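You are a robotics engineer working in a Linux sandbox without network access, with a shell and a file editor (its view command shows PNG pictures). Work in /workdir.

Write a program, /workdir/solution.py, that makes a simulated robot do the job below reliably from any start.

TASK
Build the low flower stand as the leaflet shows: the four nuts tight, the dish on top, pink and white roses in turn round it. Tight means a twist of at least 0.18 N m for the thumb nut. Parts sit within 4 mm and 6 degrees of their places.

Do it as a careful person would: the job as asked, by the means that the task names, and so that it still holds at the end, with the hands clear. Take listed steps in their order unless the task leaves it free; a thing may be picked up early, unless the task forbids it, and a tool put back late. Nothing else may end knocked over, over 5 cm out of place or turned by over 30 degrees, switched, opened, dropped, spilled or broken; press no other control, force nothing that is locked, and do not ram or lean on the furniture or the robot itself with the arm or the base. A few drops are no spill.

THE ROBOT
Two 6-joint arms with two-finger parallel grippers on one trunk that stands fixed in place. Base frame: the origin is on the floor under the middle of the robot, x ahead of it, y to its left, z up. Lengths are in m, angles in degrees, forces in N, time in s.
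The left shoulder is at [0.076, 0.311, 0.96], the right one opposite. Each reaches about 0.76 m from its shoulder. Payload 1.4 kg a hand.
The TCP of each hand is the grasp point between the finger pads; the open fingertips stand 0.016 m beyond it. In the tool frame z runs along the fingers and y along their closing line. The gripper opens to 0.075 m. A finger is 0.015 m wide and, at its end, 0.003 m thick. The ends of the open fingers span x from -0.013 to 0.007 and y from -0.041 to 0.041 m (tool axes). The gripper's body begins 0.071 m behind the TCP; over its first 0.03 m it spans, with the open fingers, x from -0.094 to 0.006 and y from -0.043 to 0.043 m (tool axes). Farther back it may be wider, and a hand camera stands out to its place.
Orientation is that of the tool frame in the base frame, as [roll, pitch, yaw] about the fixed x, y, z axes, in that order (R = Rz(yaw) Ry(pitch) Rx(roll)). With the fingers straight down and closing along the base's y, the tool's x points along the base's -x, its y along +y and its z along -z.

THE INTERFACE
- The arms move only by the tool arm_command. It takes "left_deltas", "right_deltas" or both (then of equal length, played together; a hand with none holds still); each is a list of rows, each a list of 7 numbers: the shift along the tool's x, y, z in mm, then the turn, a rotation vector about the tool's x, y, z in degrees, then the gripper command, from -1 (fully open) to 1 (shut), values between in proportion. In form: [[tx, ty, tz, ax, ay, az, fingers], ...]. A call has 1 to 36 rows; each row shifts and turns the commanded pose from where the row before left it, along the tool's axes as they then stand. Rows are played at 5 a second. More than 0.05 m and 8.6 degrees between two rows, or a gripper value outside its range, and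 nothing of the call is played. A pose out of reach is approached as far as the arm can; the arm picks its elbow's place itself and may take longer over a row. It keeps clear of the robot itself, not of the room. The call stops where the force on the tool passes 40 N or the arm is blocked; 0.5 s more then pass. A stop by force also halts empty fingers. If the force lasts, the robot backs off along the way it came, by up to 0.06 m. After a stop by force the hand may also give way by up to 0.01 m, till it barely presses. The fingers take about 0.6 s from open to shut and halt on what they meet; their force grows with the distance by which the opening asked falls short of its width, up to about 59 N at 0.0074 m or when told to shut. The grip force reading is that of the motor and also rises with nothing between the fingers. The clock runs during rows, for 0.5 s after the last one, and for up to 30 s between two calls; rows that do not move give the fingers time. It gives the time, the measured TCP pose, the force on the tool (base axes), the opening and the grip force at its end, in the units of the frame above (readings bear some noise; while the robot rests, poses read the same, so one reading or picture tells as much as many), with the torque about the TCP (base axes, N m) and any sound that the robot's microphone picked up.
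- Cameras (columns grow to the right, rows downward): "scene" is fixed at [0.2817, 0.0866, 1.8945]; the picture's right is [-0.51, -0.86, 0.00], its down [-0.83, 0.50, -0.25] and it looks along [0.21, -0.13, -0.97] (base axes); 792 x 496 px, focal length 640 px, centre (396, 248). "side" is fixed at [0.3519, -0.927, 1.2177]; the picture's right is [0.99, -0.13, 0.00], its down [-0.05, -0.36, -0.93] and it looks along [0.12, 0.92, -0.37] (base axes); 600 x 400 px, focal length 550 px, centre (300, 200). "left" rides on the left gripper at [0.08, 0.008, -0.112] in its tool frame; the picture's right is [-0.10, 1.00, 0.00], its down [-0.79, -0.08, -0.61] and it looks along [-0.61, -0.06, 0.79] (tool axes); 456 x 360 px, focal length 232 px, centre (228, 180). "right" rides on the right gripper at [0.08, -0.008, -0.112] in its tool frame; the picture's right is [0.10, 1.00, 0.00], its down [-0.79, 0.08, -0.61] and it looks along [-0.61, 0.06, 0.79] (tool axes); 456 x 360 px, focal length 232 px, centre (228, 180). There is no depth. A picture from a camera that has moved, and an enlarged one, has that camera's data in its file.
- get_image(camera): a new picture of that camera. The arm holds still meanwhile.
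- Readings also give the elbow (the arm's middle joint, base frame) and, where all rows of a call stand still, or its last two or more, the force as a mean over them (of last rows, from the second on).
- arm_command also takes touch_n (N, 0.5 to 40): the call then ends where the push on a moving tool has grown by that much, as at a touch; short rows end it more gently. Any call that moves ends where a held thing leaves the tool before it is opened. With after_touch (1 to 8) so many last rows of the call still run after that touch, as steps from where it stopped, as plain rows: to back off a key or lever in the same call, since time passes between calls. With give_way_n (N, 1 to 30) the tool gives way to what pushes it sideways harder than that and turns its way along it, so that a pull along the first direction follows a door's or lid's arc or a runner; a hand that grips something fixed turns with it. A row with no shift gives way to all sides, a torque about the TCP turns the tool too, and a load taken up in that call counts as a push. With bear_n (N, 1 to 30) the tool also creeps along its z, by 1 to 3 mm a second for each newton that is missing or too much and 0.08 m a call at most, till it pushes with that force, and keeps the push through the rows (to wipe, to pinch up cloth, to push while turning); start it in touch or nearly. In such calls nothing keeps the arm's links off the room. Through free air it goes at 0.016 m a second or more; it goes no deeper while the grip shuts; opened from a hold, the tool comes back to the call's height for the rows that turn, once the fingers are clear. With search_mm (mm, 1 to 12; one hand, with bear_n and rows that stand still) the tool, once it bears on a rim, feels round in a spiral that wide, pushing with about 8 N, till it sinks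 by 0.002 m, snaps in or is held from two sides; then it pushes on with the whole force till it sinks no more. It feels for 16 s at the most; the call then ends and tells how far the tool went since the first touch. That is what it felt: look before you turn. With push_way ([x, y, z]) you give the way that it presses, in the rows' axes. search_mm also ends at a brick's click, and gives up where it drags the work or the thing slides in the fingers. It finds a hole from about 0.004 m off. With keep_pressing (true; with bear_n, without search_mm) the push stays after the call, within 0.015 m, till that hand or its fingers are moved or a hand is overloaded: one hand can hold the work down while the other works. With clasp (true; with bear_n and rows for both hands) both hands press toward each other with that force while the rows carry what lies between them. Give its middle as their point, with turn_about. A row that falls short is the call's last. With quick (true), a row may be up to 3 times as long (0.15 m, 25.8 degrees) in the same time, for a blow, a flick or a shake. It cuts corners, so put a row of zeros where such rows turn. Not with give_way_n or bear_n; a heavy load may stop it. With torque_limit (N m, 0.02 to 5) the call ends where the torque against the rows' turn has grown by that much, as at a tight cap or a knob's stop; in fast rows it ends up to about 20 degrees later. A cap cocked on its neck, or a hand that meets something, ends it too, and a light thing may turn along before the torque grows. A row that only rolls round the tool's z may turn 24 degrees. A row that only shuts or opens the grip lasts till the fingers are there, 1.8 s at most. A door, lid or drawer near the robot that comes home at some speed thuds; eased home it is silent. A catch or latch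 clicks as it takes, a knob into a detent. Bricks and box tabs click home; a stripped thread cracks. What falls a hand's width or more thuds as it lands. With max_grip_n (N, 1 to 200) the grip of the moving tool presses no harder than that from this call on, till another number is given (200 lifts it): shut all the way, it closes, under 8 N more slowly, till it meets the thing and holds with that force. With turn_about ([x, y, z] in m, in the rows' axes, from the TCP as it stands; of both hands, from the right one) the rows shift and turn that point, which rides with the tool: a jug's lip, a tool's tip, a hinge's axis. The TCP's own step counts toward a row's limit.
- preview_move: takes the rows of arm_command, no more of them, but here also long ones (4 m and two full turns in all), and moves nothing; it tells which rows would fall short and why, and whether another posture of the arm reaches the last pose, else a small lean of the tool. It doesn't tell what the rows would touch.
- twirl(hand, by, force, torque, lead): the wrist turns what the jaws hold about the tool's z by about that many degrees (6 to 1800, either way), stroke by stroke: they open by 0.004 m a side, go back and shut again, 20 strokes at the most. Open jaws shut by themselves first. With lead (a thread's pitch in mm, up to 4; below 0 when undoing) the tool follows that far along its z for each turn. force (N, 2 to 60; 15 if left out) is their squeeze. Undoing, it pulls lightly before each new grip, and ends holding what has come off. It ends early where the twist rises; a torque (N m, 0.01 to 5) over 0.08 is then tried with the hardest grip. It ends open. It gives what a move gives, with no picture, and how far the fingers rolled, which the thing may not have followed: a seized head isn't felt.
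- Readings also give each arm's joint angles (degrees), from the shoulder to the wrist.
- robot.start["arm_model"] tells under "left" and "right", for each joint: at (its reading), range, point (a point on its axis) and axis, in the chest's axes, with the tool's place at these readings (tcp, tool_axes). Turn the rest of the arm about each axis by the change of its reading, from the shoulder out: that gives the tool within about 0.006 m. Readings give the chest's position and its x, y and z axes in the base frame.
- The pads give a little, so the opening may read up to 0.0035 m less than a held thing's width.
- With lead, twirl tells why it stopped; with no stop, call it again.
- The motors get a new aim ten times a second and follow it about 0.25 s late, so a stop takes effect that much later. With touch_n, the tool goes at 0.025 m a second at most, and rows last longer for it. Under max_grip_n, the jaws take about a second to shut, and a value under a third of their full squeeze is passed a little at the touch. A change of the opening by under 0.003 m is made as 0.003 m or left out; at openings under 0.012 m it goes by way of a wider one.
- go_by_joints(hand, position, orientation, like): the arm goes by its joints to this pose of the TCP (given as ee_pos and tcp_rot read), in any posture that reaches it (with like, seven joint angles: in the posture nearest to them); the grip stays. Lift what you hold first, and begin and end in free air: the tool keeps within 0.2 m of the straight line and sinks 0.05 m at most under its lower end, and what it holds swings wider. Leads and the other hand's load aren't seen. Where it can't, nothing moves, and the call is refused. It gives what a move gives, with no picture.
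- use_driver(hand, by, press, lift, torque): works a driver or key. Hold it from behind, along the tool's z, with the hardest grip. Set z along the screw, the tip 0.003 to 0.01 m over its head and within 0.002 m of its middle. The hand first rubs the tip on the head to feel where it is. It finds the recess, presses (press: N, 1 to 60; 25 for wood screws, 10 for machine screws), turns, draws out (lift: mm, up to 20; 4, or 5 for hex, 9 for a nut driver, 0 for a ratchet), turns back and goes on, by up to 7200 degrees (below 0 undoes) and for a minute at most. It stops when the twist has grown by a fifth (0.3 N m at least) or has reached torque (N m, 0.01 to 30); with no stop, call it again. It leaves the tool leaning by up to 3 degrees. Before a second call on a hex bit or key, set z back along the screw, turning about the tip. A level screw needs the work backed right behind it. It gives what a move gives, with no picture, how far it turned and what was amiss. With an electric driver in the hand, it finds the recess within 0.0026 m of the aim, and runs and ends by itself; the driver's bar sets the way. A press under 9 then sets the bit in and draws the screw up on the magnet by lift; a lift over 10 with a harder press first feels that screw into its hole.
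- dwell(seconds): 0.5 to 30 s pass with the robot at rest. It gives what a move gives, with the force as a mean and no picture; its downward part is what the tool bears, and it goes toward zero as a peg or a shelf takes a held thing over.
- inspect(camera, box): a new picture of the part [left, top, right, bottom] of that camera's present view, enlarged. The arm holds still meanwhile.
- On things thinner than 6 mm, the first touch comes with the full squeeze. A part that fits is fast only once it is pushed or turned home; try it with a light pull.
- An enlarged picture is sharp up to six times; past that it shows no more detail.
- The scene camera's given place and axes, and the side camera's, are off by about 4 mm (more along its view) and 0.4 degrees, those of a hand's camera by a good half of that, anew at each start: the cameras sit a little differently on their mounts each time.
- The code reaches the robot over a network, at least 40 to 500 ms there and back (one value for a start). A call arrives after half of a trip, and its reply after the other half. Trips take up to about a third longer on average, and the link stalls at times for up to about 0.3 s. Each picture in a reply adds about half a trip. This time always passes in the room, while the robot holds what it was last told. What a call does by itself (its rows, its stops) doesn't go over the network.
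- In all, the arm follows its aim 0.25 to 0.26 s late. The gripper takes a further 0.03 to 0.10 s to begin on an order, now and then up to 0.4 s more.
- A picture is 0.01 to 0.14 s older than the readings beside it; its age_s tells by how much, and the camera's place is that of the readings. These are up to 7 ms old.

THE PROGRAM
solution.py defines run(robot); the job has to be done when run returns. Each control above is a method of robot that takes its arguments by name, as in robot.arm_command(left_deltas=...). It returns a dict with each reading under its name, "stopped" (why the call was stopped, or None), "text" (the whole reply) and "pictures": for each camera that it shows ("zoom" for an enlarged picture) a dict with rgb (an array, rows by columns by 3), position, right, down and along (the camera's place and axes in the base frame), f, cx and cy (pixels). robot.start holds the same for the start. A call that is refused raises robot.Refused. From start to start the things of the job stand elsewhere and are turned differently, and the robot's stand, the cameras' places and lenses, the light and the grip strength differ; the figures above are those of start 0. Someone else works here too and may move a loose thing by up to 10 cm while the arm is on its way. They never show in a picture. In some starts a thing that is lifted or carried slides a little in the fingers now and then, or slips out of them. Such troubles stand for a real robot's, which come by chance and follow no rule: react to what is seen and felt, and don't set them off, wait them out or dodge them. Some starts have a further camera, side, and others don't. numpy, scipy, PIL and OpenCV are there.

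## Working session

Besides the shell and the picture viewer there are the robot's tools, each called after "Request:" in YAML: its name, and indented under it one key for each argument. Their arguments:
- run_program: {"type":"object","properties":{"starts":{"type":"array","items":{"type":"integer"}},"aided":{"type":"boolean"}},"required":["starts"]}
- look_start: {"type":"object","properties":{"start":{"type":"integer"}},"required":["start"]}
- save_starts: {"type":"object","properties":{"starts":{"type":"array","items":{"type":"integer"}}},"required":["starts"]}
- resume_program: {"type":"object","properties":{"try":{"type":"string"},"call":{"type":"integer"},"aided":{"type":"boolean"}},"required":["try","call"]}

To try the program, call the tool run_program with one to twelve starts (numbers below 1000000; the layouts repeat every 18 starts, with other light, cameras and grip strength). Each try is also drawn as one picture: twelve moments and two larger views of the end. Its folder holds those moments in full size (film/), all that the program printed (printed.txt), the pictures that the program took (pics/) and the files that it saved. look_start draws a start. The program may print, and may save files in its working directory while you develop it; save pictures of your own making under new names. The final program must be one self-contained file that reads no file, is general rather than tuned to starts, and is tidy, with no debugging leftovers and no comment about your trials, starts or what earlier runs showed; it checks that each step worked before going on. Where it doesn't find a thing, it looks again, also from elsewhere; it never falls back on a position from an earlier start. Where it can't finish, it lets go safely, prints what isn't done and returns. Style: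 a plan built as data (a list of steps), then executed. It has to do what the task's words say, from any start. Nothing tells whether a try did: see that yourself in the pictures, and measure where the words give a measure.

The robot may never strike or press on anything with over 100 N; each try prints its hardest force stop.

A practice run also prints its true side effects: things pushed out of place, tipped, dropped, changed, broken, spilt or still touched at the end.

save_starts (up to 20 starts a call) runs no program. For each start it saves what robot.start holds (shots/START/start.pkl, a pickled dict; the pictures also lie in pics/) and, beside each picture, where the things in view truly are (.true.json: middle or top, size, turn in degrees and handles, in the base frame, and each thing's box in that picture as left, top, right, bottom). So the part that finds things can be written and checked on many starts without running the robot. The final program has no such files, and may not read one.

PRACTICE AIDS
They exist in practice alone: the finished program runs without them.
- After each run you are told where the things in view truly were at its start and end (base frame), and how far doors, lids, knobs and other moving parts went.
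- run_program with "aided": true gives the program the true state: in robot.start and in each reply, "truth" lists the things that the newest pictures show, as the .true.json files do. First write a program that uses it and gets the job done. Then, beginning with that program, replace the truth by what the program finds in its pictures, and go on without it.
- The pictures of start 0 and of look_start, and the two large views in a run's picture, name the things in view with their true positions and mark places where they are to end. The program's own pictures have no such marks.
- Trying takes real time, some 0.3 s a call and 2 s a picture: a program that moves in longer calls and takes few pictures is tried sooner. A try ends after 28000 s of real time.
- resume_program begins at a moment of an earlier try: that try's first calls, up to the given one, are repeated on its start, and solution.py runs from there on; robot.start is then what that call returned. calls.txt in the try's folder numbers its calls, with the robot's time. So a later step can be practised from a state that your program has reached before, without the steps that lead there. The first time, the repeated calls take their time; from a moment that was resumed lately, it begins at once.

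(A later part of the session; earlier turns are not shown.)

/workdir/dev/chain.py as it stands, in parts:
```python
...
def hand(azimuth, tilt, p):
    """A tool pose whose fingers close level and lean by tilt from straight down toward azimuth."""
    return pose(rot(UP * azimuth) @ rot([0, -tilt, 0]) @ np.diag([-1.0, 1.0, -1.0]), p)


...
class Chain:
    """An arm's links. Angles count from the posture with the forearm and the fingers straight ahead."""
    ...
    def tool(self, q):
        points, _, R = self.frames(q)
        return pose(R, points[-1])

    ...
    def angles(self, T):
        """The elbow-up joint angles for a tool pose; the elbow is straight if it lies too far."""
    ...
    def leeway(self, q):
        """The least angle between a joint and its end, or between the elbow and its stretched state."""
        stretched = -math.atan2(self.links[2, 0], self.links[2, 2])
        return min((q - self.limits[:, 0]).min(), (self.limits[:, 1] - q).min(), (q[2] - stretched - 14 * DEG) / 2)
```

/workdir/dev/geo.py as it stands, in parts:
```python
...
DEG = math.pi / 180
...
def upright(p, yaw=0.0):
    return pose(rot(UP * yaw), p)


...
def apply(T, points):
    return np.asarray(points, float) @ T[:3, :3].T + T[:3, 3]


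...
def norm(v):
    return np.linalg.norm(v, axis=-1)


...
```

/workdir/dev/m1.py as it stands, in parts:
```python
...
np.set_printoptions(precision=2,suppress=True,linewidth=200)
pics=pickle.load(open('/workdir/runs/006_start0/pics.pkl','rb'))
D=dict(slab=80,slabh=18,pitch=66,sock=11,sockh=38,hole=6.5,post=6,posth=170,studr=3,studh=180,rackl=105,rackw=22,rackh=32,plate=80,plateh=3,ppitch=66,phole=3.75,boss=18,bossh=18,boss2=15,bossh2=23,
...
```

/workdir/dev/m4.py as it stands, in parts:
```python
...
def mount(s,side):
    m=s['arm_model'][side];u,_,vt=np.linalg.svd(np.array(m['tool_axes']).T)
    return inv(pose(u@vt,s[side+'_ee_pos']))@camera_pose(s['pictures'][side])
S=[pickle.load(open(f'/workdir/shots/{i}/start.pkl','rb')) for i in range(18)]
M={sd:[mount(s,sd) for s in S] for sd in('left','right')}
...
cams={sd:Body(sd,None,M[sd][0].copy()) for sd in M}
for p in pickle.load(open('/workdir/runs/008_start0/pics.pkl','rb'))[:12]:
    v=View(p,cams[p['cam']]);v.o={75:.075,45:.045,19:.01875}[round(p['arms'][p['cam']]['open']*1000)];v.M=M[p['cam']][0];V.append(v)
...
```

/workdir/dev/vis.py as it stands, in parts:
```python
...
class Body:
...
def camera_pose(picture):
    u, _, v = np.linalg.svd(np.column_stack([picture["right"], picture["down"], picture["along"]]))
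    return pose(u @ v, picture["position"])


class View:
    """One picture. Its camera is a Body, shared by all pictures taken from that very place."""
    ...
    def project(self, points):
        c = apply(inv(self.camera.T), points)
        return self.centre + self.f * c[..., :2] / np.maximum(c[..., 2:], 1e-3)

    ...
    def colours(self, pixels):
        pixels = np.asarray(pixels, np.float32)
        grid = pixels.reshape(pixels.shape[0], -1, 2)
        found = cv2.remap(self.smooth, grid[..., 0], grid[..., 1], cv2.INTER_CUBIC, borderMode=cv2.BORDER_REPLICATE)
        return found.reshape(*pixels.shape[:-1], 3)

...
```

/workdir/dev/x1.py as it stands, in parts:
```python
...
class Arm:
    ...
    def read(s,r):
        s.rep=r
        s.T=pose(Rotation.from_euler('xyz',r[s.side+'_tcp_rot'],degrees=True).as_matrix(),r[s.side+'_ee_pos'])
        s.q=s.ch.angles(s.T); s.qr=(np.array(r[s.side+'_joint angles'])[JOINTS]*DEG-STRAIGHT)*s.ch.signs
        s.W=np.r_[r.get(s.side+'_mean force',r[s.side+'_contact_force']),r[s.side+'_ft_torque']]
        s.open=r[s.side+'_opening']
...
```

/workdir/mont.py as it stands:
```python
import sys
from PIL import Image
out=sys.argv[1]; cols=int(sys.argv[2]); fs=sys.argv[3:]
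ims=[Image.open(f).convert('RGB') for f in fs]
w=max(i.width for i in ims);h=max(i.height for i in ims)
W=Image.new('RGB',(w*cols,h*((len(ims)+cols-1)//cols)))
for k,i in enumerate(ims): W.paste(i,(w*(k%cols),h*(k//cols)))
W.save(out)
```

View /workdir/start0/pics/000_scene.png

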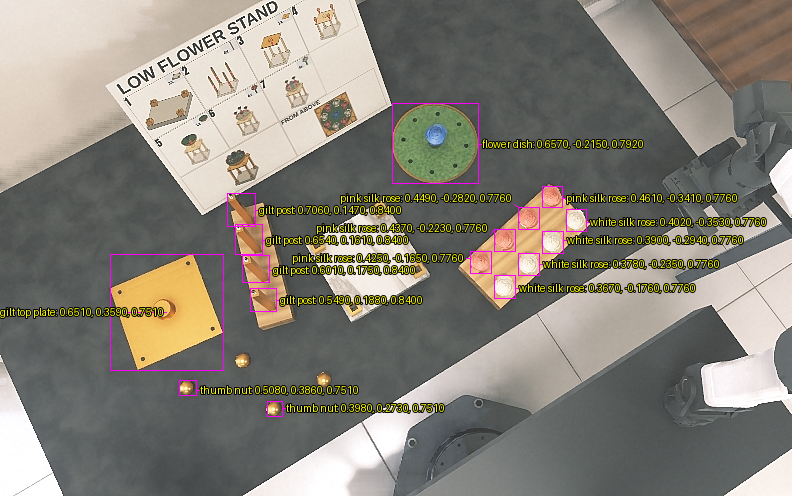

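View /workdir/start0/pics/000_side.png

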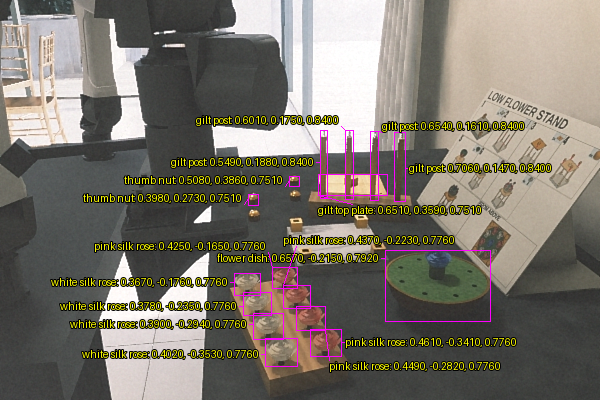

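```bash
cd /workdir; ls shots/0/pics; python3 -c "
import json
d=json.load(open('shots/0/pics/000_scene.true.json'))
seen=set()
for t in (d if isinstance(d,list) else d['things']):
    k=t.get('name')
    if k in seen: continue
    seen.add(k);print(t)
"; cat > /tmp/r.py <<'E'
import pickle
for f in('geo','vis','chain'): exec(open(f'/workdir/dev/{f}.py').read())
s=pickle.load(open('/workdir/shots/0/start.pkl','rb'))
np.set_printoptions(precision=3,suppress=True,linewidth=200)
C={k:Chain(s['arm_model'][k],np.array(s['chest position'])) for k in('left','right')}
print(C['left'].limits/DEG,C['left'].links,C['left'].origin)
def rng(ch,p,t):
    a=[az for az in range(-180,180,2) if ch.leeway(ch.angles(hand(az*DEG,t*DEG,p)))>3*DEG and norm(ch.tool(ch.angles(hand(az*DEG,t*DEG,p)))[:3,3]-p)<1e-3]
    return (a[0],a[-1]) if a else None
for name,p in (('NL',(.474,.066,.945)),('FL',(.606,.066,.945)),('NR',(.474,-.066,.945)),('FR',(.606,-.066,.945)),('roseF',(.594,.022,1.03)),('roseN',(.486,-.022,1.03)),('nut',(.3,.2,.75)),('nut2',(.55,.4,.75))):
    print(name,[(t,rng(C['left'],np.array(p),t)) for t in (0,10,20,30,40,50,60,70,80,90)])
E
python3 /tmp/r.py; ls runs/006_start0 runs/005_start0 | head -40
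```

```text
000_left.json
000_left.png
000_left.true.json
000_right.json
000_right.png
000_right.true.json
000_scene.json
000_scene.png
000_scene.true.json
000_side.json
000_side.png
000_side.true.json
{'name': 'gilt post', 'centre': [0.706, 0.147, 0.84], 'size': [0.012, 0.012, 0.184], 'yaw': -105.0, 'tilt': 0, 'foot_top_z': [0.748, 0.932], 'box': [227, 193, 255, 226]}
{'name': 'gilt top plate', 'centre': [0.651, 0.359, 0.751], 'size': [0.16, 0.16, 0.023], 'yaw': -97.0, 'tilt': 0, 'foot_top_z': [0.74, 0.763], 'box': [110, 254, 223, 370]}
{'name': 'flower dish', 'centre': [0.657, -0.215, 0.792], 'size': [0.156, 0.156, 0.104], 'yaw': -105.0, 'tilt': 0, 'foot_top_z': [0.74, 0.844], 'box': [392, 103, 478, 183]}
{'name': 'pink silk rose', 'centre': [0.425, -0.165, 0.776], 'size': [0.038, 0.038, 0.057], 'yaw': -79.0, 'tilt': 0, 'foot_top_z': [0.748, 0.805], 'box': [470, 251, 491, 273]}
{'name': 'white silk rose', 'centre': [0.367, -0.176, 0.776], 'size': [0.038, 0.038, 0.057], 'yaw': -79.0, 'tilt': 0, 'foot_top_z': [0.748, 0.805], 'box': [494, 275, 515, 298]}
{'name': 'thumb nut', 'centre': [0.398, 0.273, 0.751], 'size': [0.025, 0.025, 0.022], 'yaw': -77.0, 'tilt': 0, 'foot_top_z': [0.74, 0.762], 'box': [267, 401, 282, 416]}
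[[-173.  148.]
 [ -88.  118.]
 [ -88.   85.]
 [ -88.   88.]
 [ -88.   88.]
 [-118.  118.]] [[ 0.02   0.     0.   ]
 [ 0.     0.     0.264]
 [ 0.245  0.     0.06 ]
 [ 0.074  0.    -0.   ]
 [ 0.     0.     0.   ]
 [ 0.166  0.    -0.044]] [0.06 0.3  0.96]
NL [(0, None), (10, None), (20, (-104, 44)), (30, (-108, 48)), (40, (-108, 50)), (50, (-108, 50)), (60, (-108, 48)), (70, (-106, 46)), (80, (-102, 44)), (90, (-94, 34))]
FL [(0, None), (10, None), (20, None), (30, None), (40, (-50, 4)), (50, (-70, 24)), (60, (-80, 34)), (70, (-86, 40)), (80, (-90, 44)), (90, (-90, 44))]
NR [(0, None), (10, None), (20, None), (30, (-68, -16)), (40, (-94, 10)), (50, (-104, 20)), (60, (-108, 24)), (70, (-110, 28)), (80, (-112, 30)), (90, (-108, 26))]
FR [(0, None), (10, None), (20, None), (30, None), (40, None), (50, None), (60, (-68, 2)), (70, (-82, 14)), (80, (-90, 22)), (90, (-96, 28))]
roseF [(0, None), (10, None), (20, None), (30, None), (40, None), (50, (-48, -8)), (60, (-70, 14)), (70, (-82, 26)), (80, (-90, 34)), (90, (-96, 40))]
roseN [(0, None), (10, None), (20, None), (30, None), (40, (-74, -2)), (50, (-90, 16)), (60, (-98, 24)), (70, (-102, 28)), (80, (-106, 32)), (90, (-104, 28))]
nut [(0, (-146, 100)), (10, (-140, 94)), (20, (-132, 86)), (30, (-124, 80)), (40, (-116, 70)), (50, (-106, 62)), (60, (-98, 52)), (70, (-88, 44)), (80, (-80, 34)), (90, None)]
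nut2 [(0, (-108, 130)), (10, (-104, 126)), (20, (-100, 122)), (30, (-92, 116)), (40, (-84, 106)), (50, (-78, 102)), (60, (-74, 96)), (70, (-70, 92)), (80, (-64, 88)), (90, (-54, 76))]
runs/005_start0:
calls.txt
film
film.png
g1.png
g2.png
g3.png
g4.png
g5.png
g6.png
pics
pics.pkl
printed.txt
solution.py

runs/006_start0:
calls.txt
film
film.png
left0.png
left1.png
left10.png
left11.png
left12.png
left13.png
left14.png
left15.png
left16.png
left17.png
left18.png
left19.png
left2.png
left20.png
left21.png
left22.png
left23.png
left24.png
left25.png
left3.png
left4.png
```

```bash
cd /workdir; python3 - <<'E'
import cv2,numpy as np,pickle
ims=[]
for i in range(18):
    s=pickle.load(open(f'shots/{i}/start.pkl','rb'));im=s['pictures']['scene']['rgb'][:,:,::-1]
    im=cv2.resize(im,(528,330),interpolation=cv2.INTER_AREA).copy();cv2.putText(im,str(i),(5,25),0,.8,(0,0,255),2);ims.append(im)
cv2.imwrite('/tmp/a.png',np.vstack([np.hstack(ims[i:i+3]) for i in range(0,9,3)]))
cv2.imwrite('/tmp/b.png',np.vstack([np.hstack(ims[i:i+3]) for i in range(9,18,3)]))
P=pickle.load(open('runs/006_start0/pics.pkl','rb'))
print([(p['cam'],p['rgb'].shape,round(p['f'])) for p in P[:12]])
P=pickle.load(open('runs/008_start0/pics.pkl','rb'))
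print([(p['cam'],p['rgb'].shape,round(p['f'])) for p in P[:6]])
E
```

```text
[('scene', (496, 792, 3), 2404), ('side', (400, 600, 3), 2169), ('scene', (496, 792, 3), 1780), ('side', (400, 600, 3), 1962), ('scene', (496, 792, 3), 2393), ('side', (400, 600, 3), 2892), ('scene', (496, 792, 3), 2915), ('side', (400, 600, 3), 2113), ('scene', (496, 792, 3), 2191), ('side', (400, 600, 3), 1506), ('left', (360, 456, 3), 232), ('left', (360, 456, 3), 232)]
[('left', (360, 456, 3), 232), ('left', (360, 456, 3), 602), ('left', (360, 456, 3), 232), ('left', (360, 456, 3), 602), ('left', (360, 456, 3), 232), ('left', (360, 456, 3), 602)]
```

View /tmp/a.png

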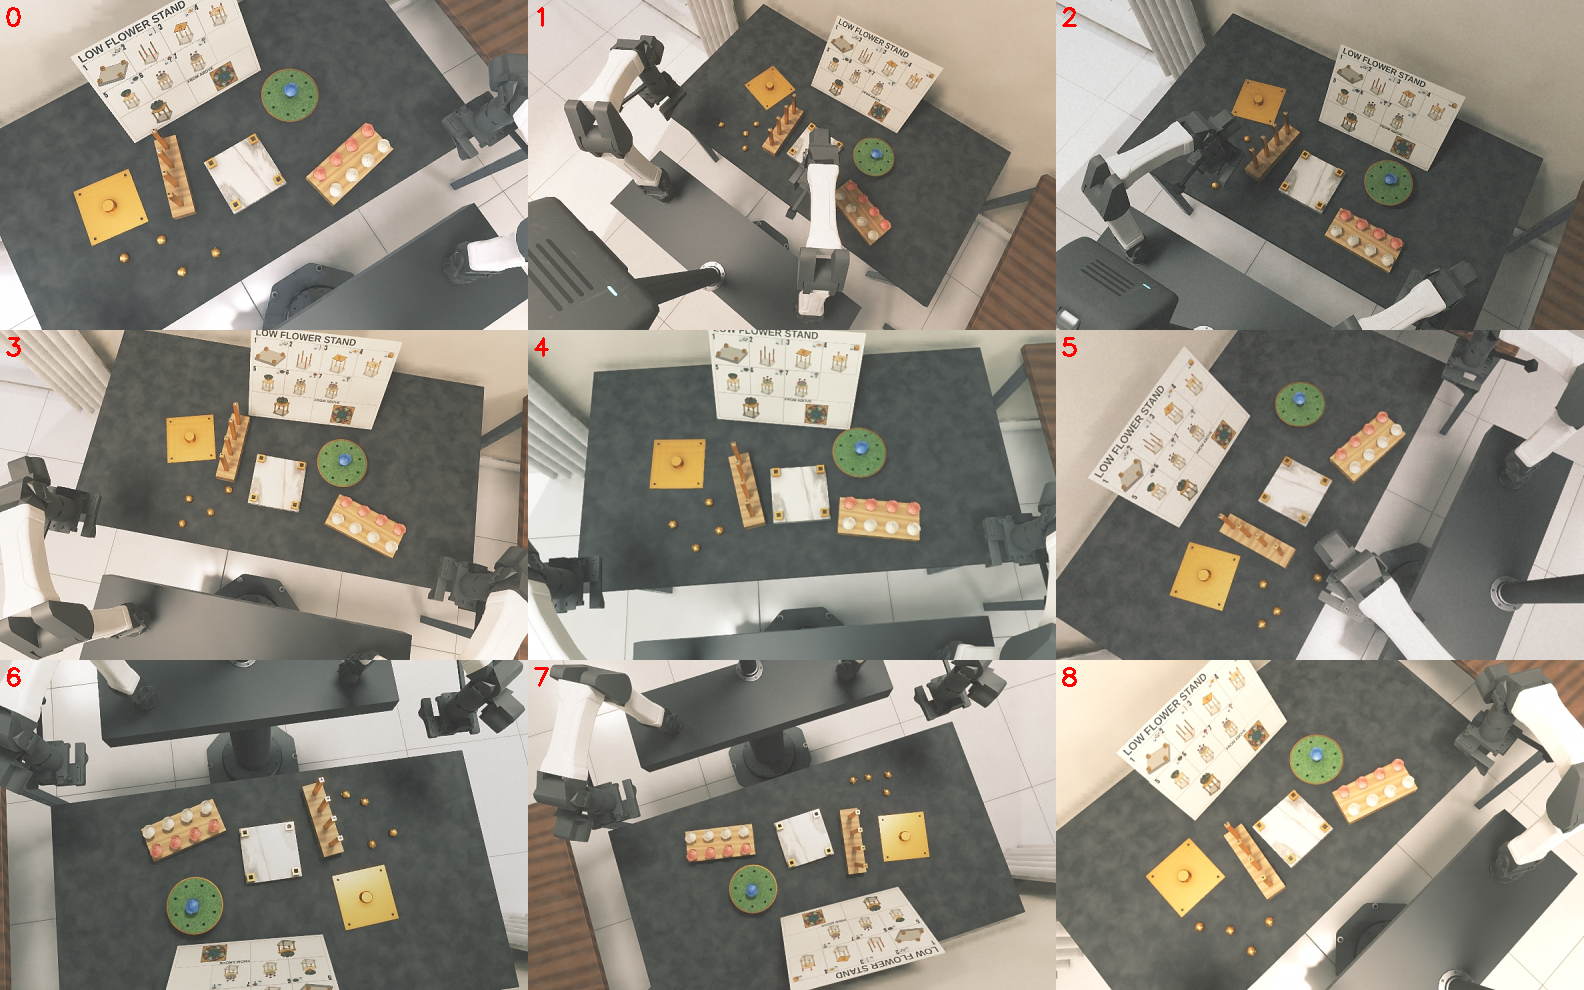

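View /tmp/b.png

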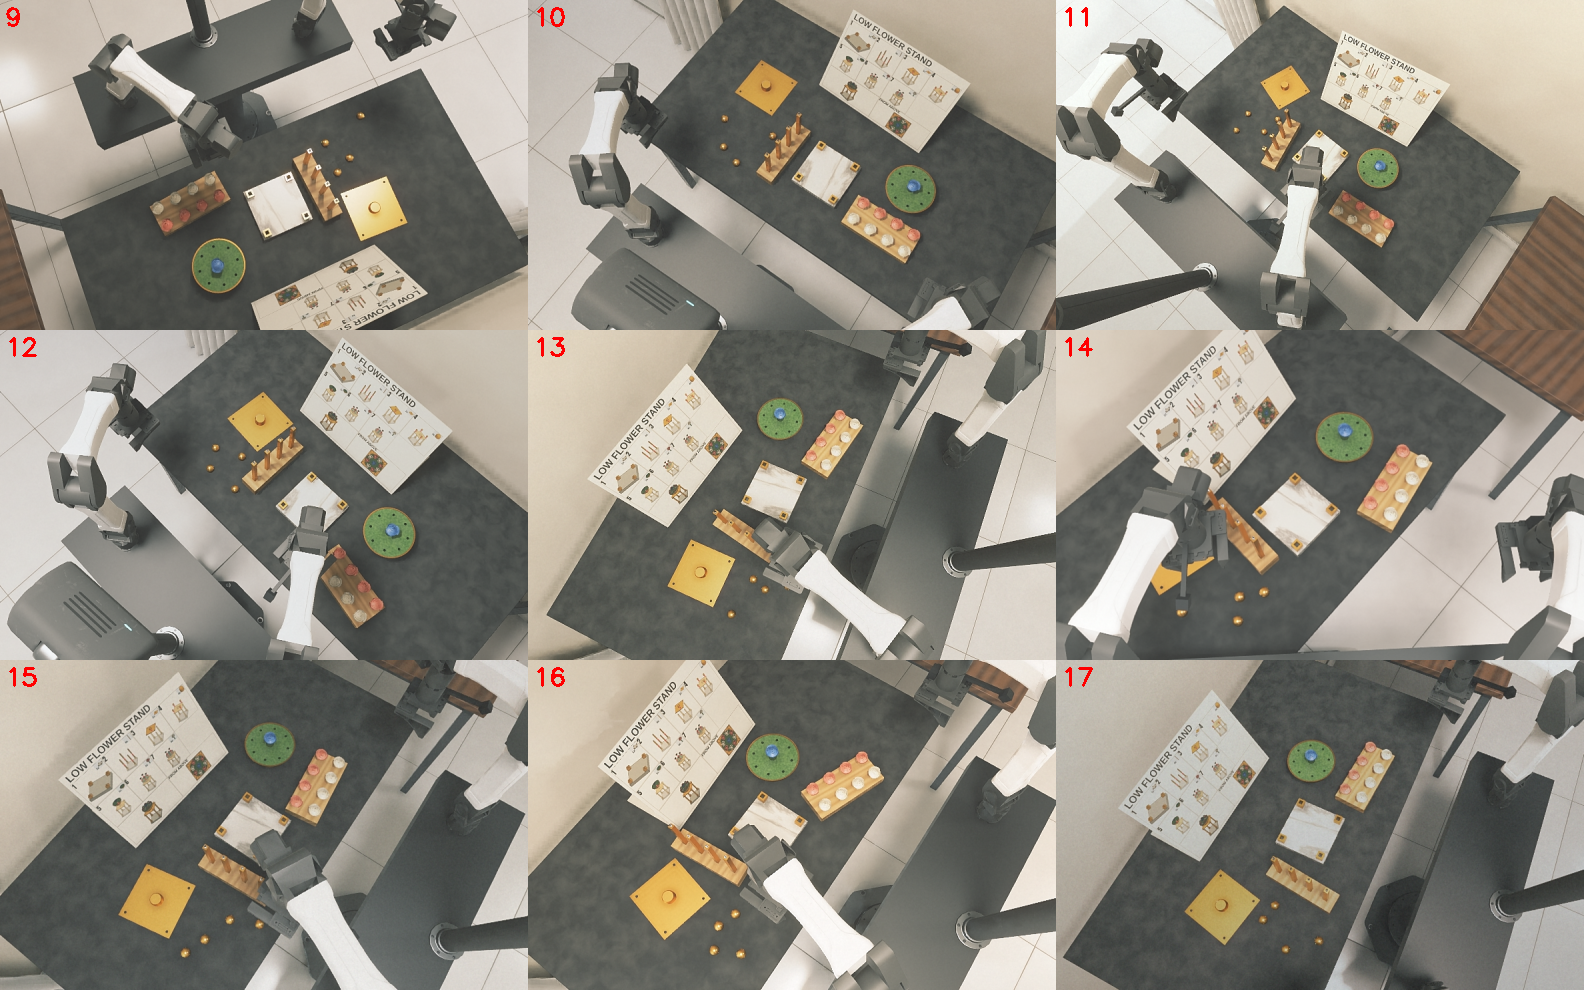

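```bash
cd /workdir; python3 mont.py /tmp/a.png 3 runs/005_start0/g[1-6].png; cat dev/m4.py | head -40; python3 - <<'E'
import pickle,numpy as np
np.set_printoptions(precision=3,suppress=True)
for i in range(18):
    s=pickle.load(open(f'shots/{i}/start.pkl','rb'))
    print(i,s['left_ee_pos'],s['left_tcp_rot'],s['right_ee_pos'],s['right_tcp_rot'],s['chest position'],list(s['pictures']))
E
```

```text
import pickle,sys
for f in('geo','vis','dbg','chain'): exec(open(f'/workdir/dev/{f}.py').read())
np.set_printoptions(precision=2,suppress=True,linewidth=200)
D=dict(ax=2.,az=16.,bx=-9.,cx=-33.,cz=-8.,t=2.5,ex=3.5,ey=7.,ez=-10.,fx=7.,fy=31.,fz=-50.,gx=6.,gz=-35.)
def shape(D,o):
    d={k:v*MM for k,v in D.items()};s=Shape()
    for sg in(1,-1):
        P=lambda x,y,z:np.array([x,sg*(o/2+y),z])
        A=P(d['ax'],0,d['az']);Bp=P(d['bx'],0,d['az']);C=P(d['cx'],0,d['cz']);Dp=P(d['ax'],d['t'],d['az']);E=P(d['ex'],d['ey'],d['ez']);F=P(d['fx'],d['fy'],d['fz'])
        s.lines+=[(A,Bp),(Bp,C),(Dp,E),(E,F),(A,Dp)]
    return s
V=[]
def mount(s,side):
    m=s['arm_model'][side];u,_,vt=np.linalg.svd(np.array(m['tool_axes']).T)
    return inv(pose(u@vt,s[side+'_ee_pos']))@camera_pose(s['pictures'][side])
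S=[pickle.load(open(f'/workdir/shots/{i}/start.pkl','rb')) for i in range(18)]
M={sd:[mount(s,sd) for s in S] for sd in('left','right')}
for sd in M: print(np.mean([m[:3,3] for m in M[sd]],0)*1000,np.std([m[:3,3] for m in M[sd]],0)*1000,np.std([rotvec(m[:3,:3]@M[sd][0][:3,:3].T) for m in M[sd]],0)/DEG,[round(s['pictures'][sd]['f']) for s in S[:6]])
cams={sd:Body(sd,None,M[sd][0].copy()) for sd in M}
for p in pickle.load(open('/workdir/runs/008_start0/pics.pkl','rb'))[:12]:
    v=View(p,cams[p['cam']]);v.o={75:.075,45:.045,19:.01875}[round(p['arms'][p['cam']]['open']*1000)];v.M=M[p['cam']][0];V.append(v)
for i in range(1,18):
    for sd in M:
        v=View(S[i]['pictures'][sd],Body(sd,None,M[sd][i].copy()));v.o=.075;v.M=M[sd][i];V.append(v)
def dims(views,reach,fixed=('az',)):
    keys=[k for k in D if k not in fixed];cs=list({v.camera:v.M for v in views}.items());N=len(keys)+6*len(cs)
    sl={c:len(keys)+6*i for i,(c,_) in enumerate(cs)}
    H=np.diag(np.r_[np.full(len(keys),1/4.),np.tile(1/doubt(2,.2)**2,len(cs))]);g=np.zeros(N)
    for c,m in cs: g[sl[c]:sl[c]+6]=twist_to(c.T,m)/doubt(2,.2)**2
    for v in views:
        b=Body('f',shape(D,v.o),np.eye(4));st=4*.14/v.f;P,W=b.shape.edges(v.camera.p,st);keep=v.shows(P,[])
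        px,n,world,slope=v.trace(b,P[keep],W[keep]);off,sure=v.find_edges(px,n,reach*v.f/232);w=sure/(1+(off/(.5*reach*v.f/232))**2)**2/.5
        A=np.zeros((len(px),N))
        for j,k in enumerate(keys):
            P2,_=shape({**D,k:D[k]+1e-3},v.o).edges(v.camera.p,st)
            if len(P2)==len(P): A[:,j]=((P2-P)[keep]*slope).sum(1)/1e-3
        i=sl[v.camera];A[:,i:i+6]=-np.hstack([slope,np.cross(world-v.camera.p,slope)])
        H+=A.T@(A*w[:,None]);g+=A.T@(w*off)
    x=np.linalg.solve(H,g)
    for j,k in enumerate(keys): D[k]+=x[j]
0 [0.2567, 0.4701, 0.9732] [179.3, -0.2, -179.7] [0.2707, -0.4577, 0.9722] [-179.3, 0.1, 179.6] [-0.0001, 0.0, 0.9599] ['scene', 'right', 'left', 'side']
1 [0.2561, 0.4707, 0.9735] [179.3, -0.4, -179.9] [0.3192, -0.0935, 0.9749] [179.5, 0.0, -179.9] [-0.0, -0.0001, 0.9599] ['scene', 'right', 'left', 'side']
2 [0.3352, 0.2068, 0.9744] [-179.7, 0.0, 179.9] [0.2747, -0.451, 0.9727] [-179.4, 0.0, 179.8] [0.0001, 0.0, 0.9599] ['scene', 'right', 'left', 'side']
3 [0.2642, 0.4588, 1.0035] [179.4, 0.1, -179.9] [0.2635, -0.4671, 0.9732] [-179.2, 0.1, -180.0] [0.0001, -0.0, 0.9599] ['scene', 'right', 'left', 'side']
4 [0.2487, 0.4808, 1.0111] [179.2, -0.1, -179.8] [0.2752, -0.4433, 0.9727] [-179.3, 0.0, 179.7] [0.0001, 0.0001, 0.96] ['scene', 'right', 'left', 'side']
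5 [0.2783, 0.1839, 1.0049] [-179.4, 0.0, -180.0] [0.2747, -0.4453, 0.9713] [-179.2, 0.0, 179.8] [0.0001, 0.0001, 0.96] ['scene', 'right', 'left', 'side']
6 [0.2547, 0.473, 0.973] [179.2, -0.3, -179.8] [0.2718, -0.4515, 1.0137] [-179.2, 0.3, 179.8] [-0.0001, -0.0001, 0.96] ['scene', 'right', 'left', 'side']
7 [0.2564, 0.4706, 0.9723] [179.4, -0.1, -179.8] [0.2706, -0.4564, 1.0144] [-179.2, -0.1, 179.8] [0.0002, -0.0, 0.9599] ['scene', 'right', 'left', 'side']
8 [0.2594, 0.4688, 1.0175] [179.7, 0.2, -179.7] [0.2688, -0.4567, 0.9717] [-179.7, -0.2, -180.0] [-0.0, -0.0001, 0.9601] ['scene', 'right', 'left', 'side']
9 [0.2575, 0.466, 1.0132] [179.2, 0.0, -179.9] [0.3123, -0.121, 0.9742] [-179.8, 0.5, -179.7] [0.0001, 0.0002, 0.9601] ['scene', 'right', 'left', 'side']
10 [0.251, 0.4765, 0.9737] [179.4, 0.0, -179.8] [0.2745, -0.4489, 0.9722] [-179.5, -0.3, 179.8] [-0.0001, 0.0002, 0.96] ['scene', 'right', 'left', 'side']
11 [0.2558, 0.4721, 0.9731] [179.4, -0.2, -180.0] [0.3201, -0.0948, 0.9751] [179.8, 0.3, -179.8] [-0.0, -0.0, 0.9601] ['scene', 'right', 'left', 'side']
12 [0.2542, 0.4739, 0.9731] [179.4, 0.1, -179.7] [0.3143, -0.1117, 0.9748] [179.5, 0.2, -179.8] [0.0001, -0.0, 0.9601] ['scene', 'right', 'left', 'side']
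13 [0.3396, 0.2023, 0.9741] [179.6, 0.2, 179.8] [0.274, -0.4441, 0.993] [-179.4, -0.2, 180.0] [0.0, 0.0001, 0.96] ['scene', 'right', 'left', 'side']
14 [0.3313, 0.2134, 0.9745] [-179.8, 0.2, 179.7] [0.2777, -0.4413, 0.9725] [-179.6, -0.5, 179.8] [-0.0002, -0.0002, 0.96] ['scene', 'right', 'left', 'side']
15 [0.286, 0.1714, 1.0288] [-179.4, 0.0, 179.9] [0.2751, -0.4483, 0.9726] [-179.4, -0.2, 179.7] [0.0002, -0.0001, 0.9599] ['scene', 'right', 'left', 'side']
16 [0.3381, 0.2043, 0.9742] [179.9, 0.2, 180.0] [0.2835, -0.4306, 0.9718] [-179.3, -0.3, 179.8] [-0.0001, 0.0, 0.9599] ['scene', 'right', 'left', 'side']
17 [0.2543, 0.4733, 0.9729] [179.5, 0.0, -179.8] [0.2734, -0.4519, 0.9729] [-179.7, 0.2, 179.8] [-0.0, 0.0001, 0.9599] ['scene', 'right', 'left', 'side']
```

View /tmp/a.png

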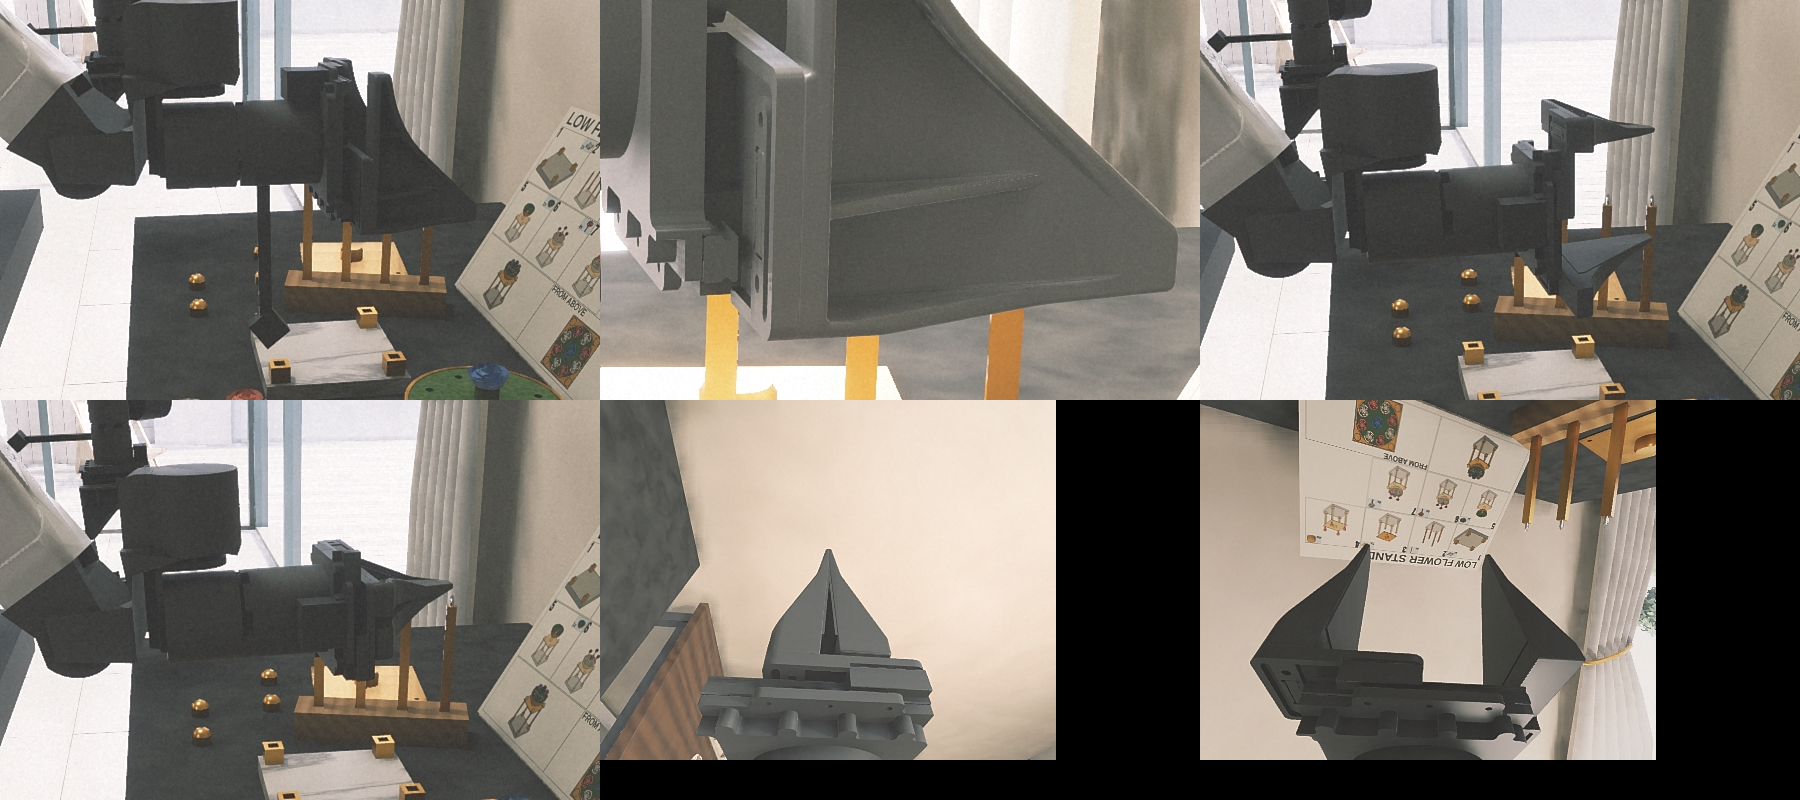

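```bash
cd /workdir; cat > /tmp/c.py <<'E'
import pickle,json
for f in('geo','vis'): exec(open(f'/workdir/dev/{f}.py').read())
np.set_printoptions(precision=2,suppress=True,linewidth=220)
from collections import defaultdict
R=defaultdict(list)
for i in range(18):
    s=pickle.load(open(f'shots/{i}/start.pkl','rb'));p=s['pictures']['scene'];v=View(p,Body('c',None,camera_pose(p)))
    d=json.load(open(f'shots/{i}/pics/000_scene.true.json'));d=d if isinstance(d,list) else d['things']
    def col(P): return np.median(v.colours(v.project(np.array(P,float))),0)
    g=np.mgrid[.3:.8:.01,-.4:.4:.01].reshape(2,-1).T
    c=v.colours(v.project(np.c_[g,np.full(len(g),.74)]));tb=np.median(c[c.sum(1)<np.percentile(c.sum(1),50)],0);R['table'].append(tb)
    for t in d:
        c=np.array(t['centre']);z=t['foot_top_z'];n=t['name'];T=upright((*c[:2],z[0]),t['yaw']*DEG)
        if 'plate' in n: R[n].append(col(apply(T,[(a*.045,b*.045,.003) for a,b in CORNERS])))
        if 'dish' in n: R[n].append(col(apply(T,[(a*.03,b*.03,.058) for a,b in CORNERS])));R['blue'].append(col(apply(T,[(a*.005,b*.005,.1) for a,b in CORNERS])))
        if 'rose' in n: R[n].append(col(apply(T,[(a*.005,b*.005,.052) for a,b in CORNERS])));R['wood'].append(col(apply(T,[(a*.03,b*.03,.02) for a,b in CORNERS])))
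        if 'nut' in n: R[n].append(np.mean(v.colours(v.project(apply(T,[(a*.004,b*.004,.015) for a,b in CORNERS]))),0))
    R['marble'].append(col([(.54+a*.03,b*.03,.76) for a,b in CORNERS]))
for k,c in R.items():
    c=np.array(c);r,g,b=c.T;s=c.sum(1)/3
    print(k.ljust(16),'bright',np.percentile(s,[0,5,50,95,100]),'warm',np.percentile((r-b)/s,[0,5,50,95,100]),'green',np.percentile((g-r)/s,[0,5,50,95,100]),'pink',np.percentile((r-2*g+b)/s,[0,5,50,95,100]))
E
python3 /tmp/c.py; tail -30 runs/009_start4/printed.txt | cut -c1-220; cat dev/e5.py
```

```text
table            bright [ 64.58  72.26  82.77  88.63 102.12] warm [-0.03 -0.01  0.03  0.08  0.09] green [-0.01 -0.01  0.02  0.05  0.07] pink [-0.11 -0.1  -0.08 -0.06 -0.06]
gilt top plate   bright [124.19 142.74 170.31 198.86 205.21] warm [0.38 0.39 0.79 0.92 0.96] green [-0.41 -0.41 -0.26 -0.12 -0.09] pink [-0.32 -0.32 -0.28 -0.1  -0.09]
flower dish      bright [ 89.08  96.15 115.54 125.76 146.52] warm [0.1  0.13 0.19 0.25 0.26] green [0.22 0.23 0.26 0.3  0.31] pink [-0.75 -0.74 -0.71 -0.67 -0.66]
blue             bright [ 98.51 110.39 132.1  156.29 180.23] warm [-0.64 -0.61 -0.54 -0.4  -0.26] green [0.22 0.23 0.25 0.28 0.29] pink [-0.22 -0.12  0.04  0.08  0.12]
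pink silk rose   bright [ 83.01  91.9  154.46 188.54 201.27] warm [0.37 0.46 0.68 0.77 0.84] green [-0.64 -0.6  -0.5  -0.29 -0.24] pink [0.1  0.12 0.31 0.43 0.47]
wood             bright [ 59.83  71.14 109.97 153.99 188.97] warm [-0.04  0.02  0.37  0.55  0.6 ] green [-0.31 -0.23 -0.13  0.03  0.07] pink [-0.15 -0.13 -0.08 -0.01  0.02]
white silk rose  bright [101.02 120.34 201.76 244.52 249.16] warm [0.01 0.06 0.19 0.33 0.42] green [-0.21 -0.13 -0.07 -0.    0.  ] pink [-0.09 -0.08 -0.06 -0.03  0.01]
thumb nut        bright [ 68.86  86.38 133.65 159.69 159.96] warm [0.   0.27 0.58 0.69 0.72] green [-0.3  -0.29 -0.23 -0.08  0.04] pink [-0.17 -0.17 -0.13 -0.03 -0.01]
marble           bright [111.29 168.98 215.85 236.6  251.6 ] warm [0.01 0.03 0.07 0.13 0.15] green [-0.07 -0.05 -0.03  0.    0.  ] pink [-0.05 -0.04 -0.02  0.    0.01]
def run(robot):
    f=open('log.txt','w')
    def P(*a): print(*a,file=f,flush=True)
    A=Arm(robot,'left');A.grip=.5;rng=np.random.default_rng(0)
    T0=hand(0*DEG,58*DEG,(0.60,0.0,0.98));A.joint(hand(0*DEG,58*DEG,(0.45,0.3,1.05)));A.joint(T0);q0=A.cmd.copy()
    s=np.array([1,1,-1,-1,1,1]);band=np.array([.25,.8,.7,.7,.35,.5])*DEG
    for name,a,n in(('fast',1.5,1),('mid',1.5,3),('slow',1.5,8),('short',.8,2),('long',3,6)):
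        E=[];D=[]
        for k in range(8):
            q=A.ch.angles(shifted(T0,rng.normal(0,1,3)*MM))
            back=q-s*(band+a*band)
            A.play([(A.cmd+back)/2,back,back]+[q+s*band-s*a*band*(1-(i+1)/n) for i in range(n)])
            E.append((A.q-q)/DEG);D.append((apply(A.T,[0,0,0])-A.ch.tool(q)[:3,3])/MM)
        P(name,'mean',np.mean(E,0),'sd',np.std(E,0),'tcp',np.mean(D,0),np.std(D,0))
    for k in range(3):
        T=A.ch.tool(q0+rng.normal(0,.5,6)*DEG)
        r=robot.go_by_joints(hand='left',position=[float(v) for v in T[:3,3]],orientation=[float(v) for v in Rotation.from_matrix(T[:3,:3]).as_euler('xyz',degrees=True)]);A.read(r);A.cmd=A.ch.angles(T);P('gbj',A.err()[:80],r['clock'])
    P(r['text'][-400:])
    for k in range(4):
        A.play([A.cmd]);P(A.T[:3,3]*1000,A.rep['clock'])
    r=robot.dwell(seconds=10);A.read(r);P(A.T[:3,3]*1000,A.rep['clock'])
```

```bash
cd /workdir/dev; export OMP_NUM_THREADS=1; ls /tmp/m1.pkl /tmp/m2.pkl; python3 m3.py; sed -n 40,60p m4.py; cat ../runs/007_start0/printed.txt | cut -c1-200 | head -50
```

```text
/tmp/m1.pkl
/tmp/m2.pkl
left 25 mount sd [0.27 0.2  0.15 0.03 0.03 0.02]
(0, 0) rms [0.65 0.86 0.99 0.14 0.08 0.11] off [-0.04 -0.19  0.5  -2.61  0.3   1.  ] sag [-0.  0.  0. -0. -0. -0.] play [ 0. -0.  0. -0.  0.  0.] mount [-2.31 -1.58  1.1  -0.02  0.15  0.2 ] [-10.57   0.04   2.22]
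(1, 0) rms [0.57 0.89 0.94 0.14 0.07 0.11] off [ 0.01 -0.87  0.78 -2.7   0.29  1.05] sag [-0.    0.05 -0.05  0.44 -0.12 -0.01] play [-0.  0.  0. -0. -0. -0.] mount [-2.32 -2.29  1.07 -0.01  0.17  0.22] [-9.53 -0.21  1.63]
(1, 1) rms [0.45 0.8  0.77 0.12 0.08 0.1 ] off [-0.07 -0.89  0.49 -2.58  0.32  1.03] sag [ 0.    0.07 -0.02  0.41  0.02 -0.01] play [-0.13 -0.06  0.02 -0.   -0.08 -0.02] mount [-2.14 -2.25  0.49 -0.11  0.12  0.17] [-9.69 -0.59  1.56]
right 26 mount sd [0.2  0.35 0.19 0.04 0.03 0.03]
(0, 0) rms [0.48 0.8  1.12 0.13 0.07 0.19] off [-0.29  0.1   0.32 -1.36 -1.   -2.25] sag [-0.  0.  0.  0.  0.  0.] play [-0.  0.  0. -0.  0.  0.] mount [ 0.37  1.14 -3.28  0.06  0.06  0.02] [-4.85 -1.01  0.62]
(1, 0) rms [0.48 0.83 1.02 0.13 0.06 0.19] off [-0.28 -0.32  1.89 -1.43 -1.   -2.24] sag [ 0.    0.03 -0.3   0.33 -0.08  0.  ] play [-0. -0. -0.  0.  0. -0.] mount [ 0.45  0.75 -3.5   0.08  0.06  0.01] [-4.22 -0.75 -0.03]
(1, 1) rms [0.41 0.81 0.95 0.13 0.06 0.17] off [-0.33 -0.44  2.27 -1.41 -0.97 -2.26] sag [ 0.    0.04 -0.37  0.35 -0.02  0.  ] play [-0.12 -0.01 -0.03 -0.04 -0.07 -0.05] mount [ 0.48  0.05 -4.07  0.03  0.1   0.04] [-3.63 -0.22  0.24]
    for j,k in enumerate(keys): D[k]+=x[j]
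    for c,i in sl.items(): c.T=nudged(c.T,x[i:i+6])
for r in(5,4,4,3,3,2,2,1.5,1,1): dims(V[:12],r)
print({k:round(float(v),1) for k,v in D.items()})
good=V[:12]
for v in V[12:]:
    b=Body('f',shape(D,v.o),np.eye(4));best=None
    for dz in(-4,0,4):
        v.camera.T=v.M@upright(UP*dz*MM);px,n,_,_=v.trace(b,*v.outline(b,[],2));sh,sc=v.best_shift(px,n,12)
        v.camera.T=v.camera.T@upright((*(-sh*.13/v.f),0));c=tally(fit([v],[b],[],{v.camera:doubt(2,.1)},(2,1.5,1,1)))
        if best is None or c[1]>best[0][1]: best=(c,v.camera.T)
    v.camera.T=best[1]
    if best[0][1]>.7*best[0][0]: good.append(v)
for r in(2,1.5,1.5,1,1,1,1,1): dims(good,r)
print(len(good),{k:round(float(v),1) for k,v in D.items()})
E=np.array([twist_to(v.M,v.camera.T)/doubt(1,1) for v in good]);print(E[0],E[6],E[12:].mean(0),E[12:].std(0))
montage([overlay(v,[Body('f',shape(D,v.o),np.eye(4))],[]) for v in [V[0],V[1],V[9],V[11]]+V[12:16]],4,'/tmp/m1.png')
[-0.05  0.01 -0.1   0.05  0.14 -0.02]
[ 0.02 -0.   -0.07  0.1   0.04 -0.04]
[ 0.04 -0.02 -0.11  0.12 -0.01 -0.05]
steps
[[ 0.15  0.04 -0.35  0.3  -0.27  0.15 -0.31]
 [ 0.3   0.04 -0.36  0.33 -0.21  0.4  -0.18]
 [ 0.45  0.34 -0.19  0.25  0.02  0.26 -0.02]
 [ 0.6   0.55  0.03  0.36 -0.02  0.29  0.08]
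 [ 0.75  0.56  0.1   0.29  0.27  0.51  0.41]
 [ 0.9   0.74  0.31  0.38  0.46  0.62  0.59]
 [ 1.05  0.91  0.4   0.87  0.57  0.79  0.61]
 [ 1.2   1.09  0.4   1.09  0.56  0.75  0.68]
 [ 1.35  1.18  0.81  1.04  1.18  0.96  1.12]
 [ 1.5   1.38  0.99  0.96  1.26  1.16  1.09]
 [ 1.65  1.47  0.96  1.59  1.11  1.55  1.21]
 [ 1.8   1.8   1.1   1.62  1.27  1.35  1.52]
 [ 1.95  1.83  1.17  1.65  1.32  1.64  1.82]
 [ 2.1   1.96  1.15  1.96  1.49  1.95  1.85]
 [ 1.95  1.96  1.17  2.06  1.4   1.85  1.85]
 [ 1.8   1.93  1.29  1.95  1.8   1.81  1.83]
 [ 1.65  1.73  1.3   1.86  1.77  1.87  1.75]
 [ 1.5   1.71  1.31  1.83  1.82  1.61  1.8 ]
 [ 1.35  1.64  1.29  1.76  1.62  1.45  1.78]
 [ 1.2   1.42  1.32  1.58  1.49  1.5   1.34]
 [ 1.05  1.36  1.27  1.56  1.26  1.35  1.39]
 [ 0.9   1.14  1.29  1.44  1.27  1.36  1.36]
 [ 0.75  1.02  1.31  1.06  1.36  1.1   1.18]
 [ 0.6   0.95  1.27  0.9   1.2   0.7   1.09]
 [ 0.45  0.66  1.22  0.78  0.76  0.74  0.77]
 [ 0.3   0.55  1.26  0.68  0.76  0.32  0.69]
 [ 0.15  0.42  1.04  0.7   0.66  0.27  0.51]
 [ 0.    0.2   0.93  0.34  0.54  0.15  0.18]
 [-0.15  0.17  0.85  0.32  0.46 -0.12  0.19]
 [-0.3  -0.08  0.69  0.21  0.13 -0.18 -0.03]
 [-0.45 -0.21  0.55  0.02  0.27 -0.37 -0.07]
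 [-0.6  -0.32  0.31 -0.26  0.   -0.64 -0.17]
 [-0.75 -0.52  0.07 -0.21 -0.12 -0.55 -0.5 ]
 [-0.9  -0.65  0.08 -0.64 -0.18 -0.76 -0.52]
 [-1.05 -0.7  -0.02 -0.72 -0.19 -0.94 -0.63]
 [-1.2  -0.94 -0.29 -0.97 -0.47 -1.09 -0.8 ]]
dither
Traceback (most recent call last):
  File "solution.py", line 230, in run
    A.play([q+band*a*s for a,s in zip(amps,sg)]+[q]);print(kind,A.err()[:75])
    ~~~~~~^^^^^^^^^^^^^^^^^^^^^^^^^^^^^^^^^^^^^^^^^^
  File "solution.py", line 179, in play
```

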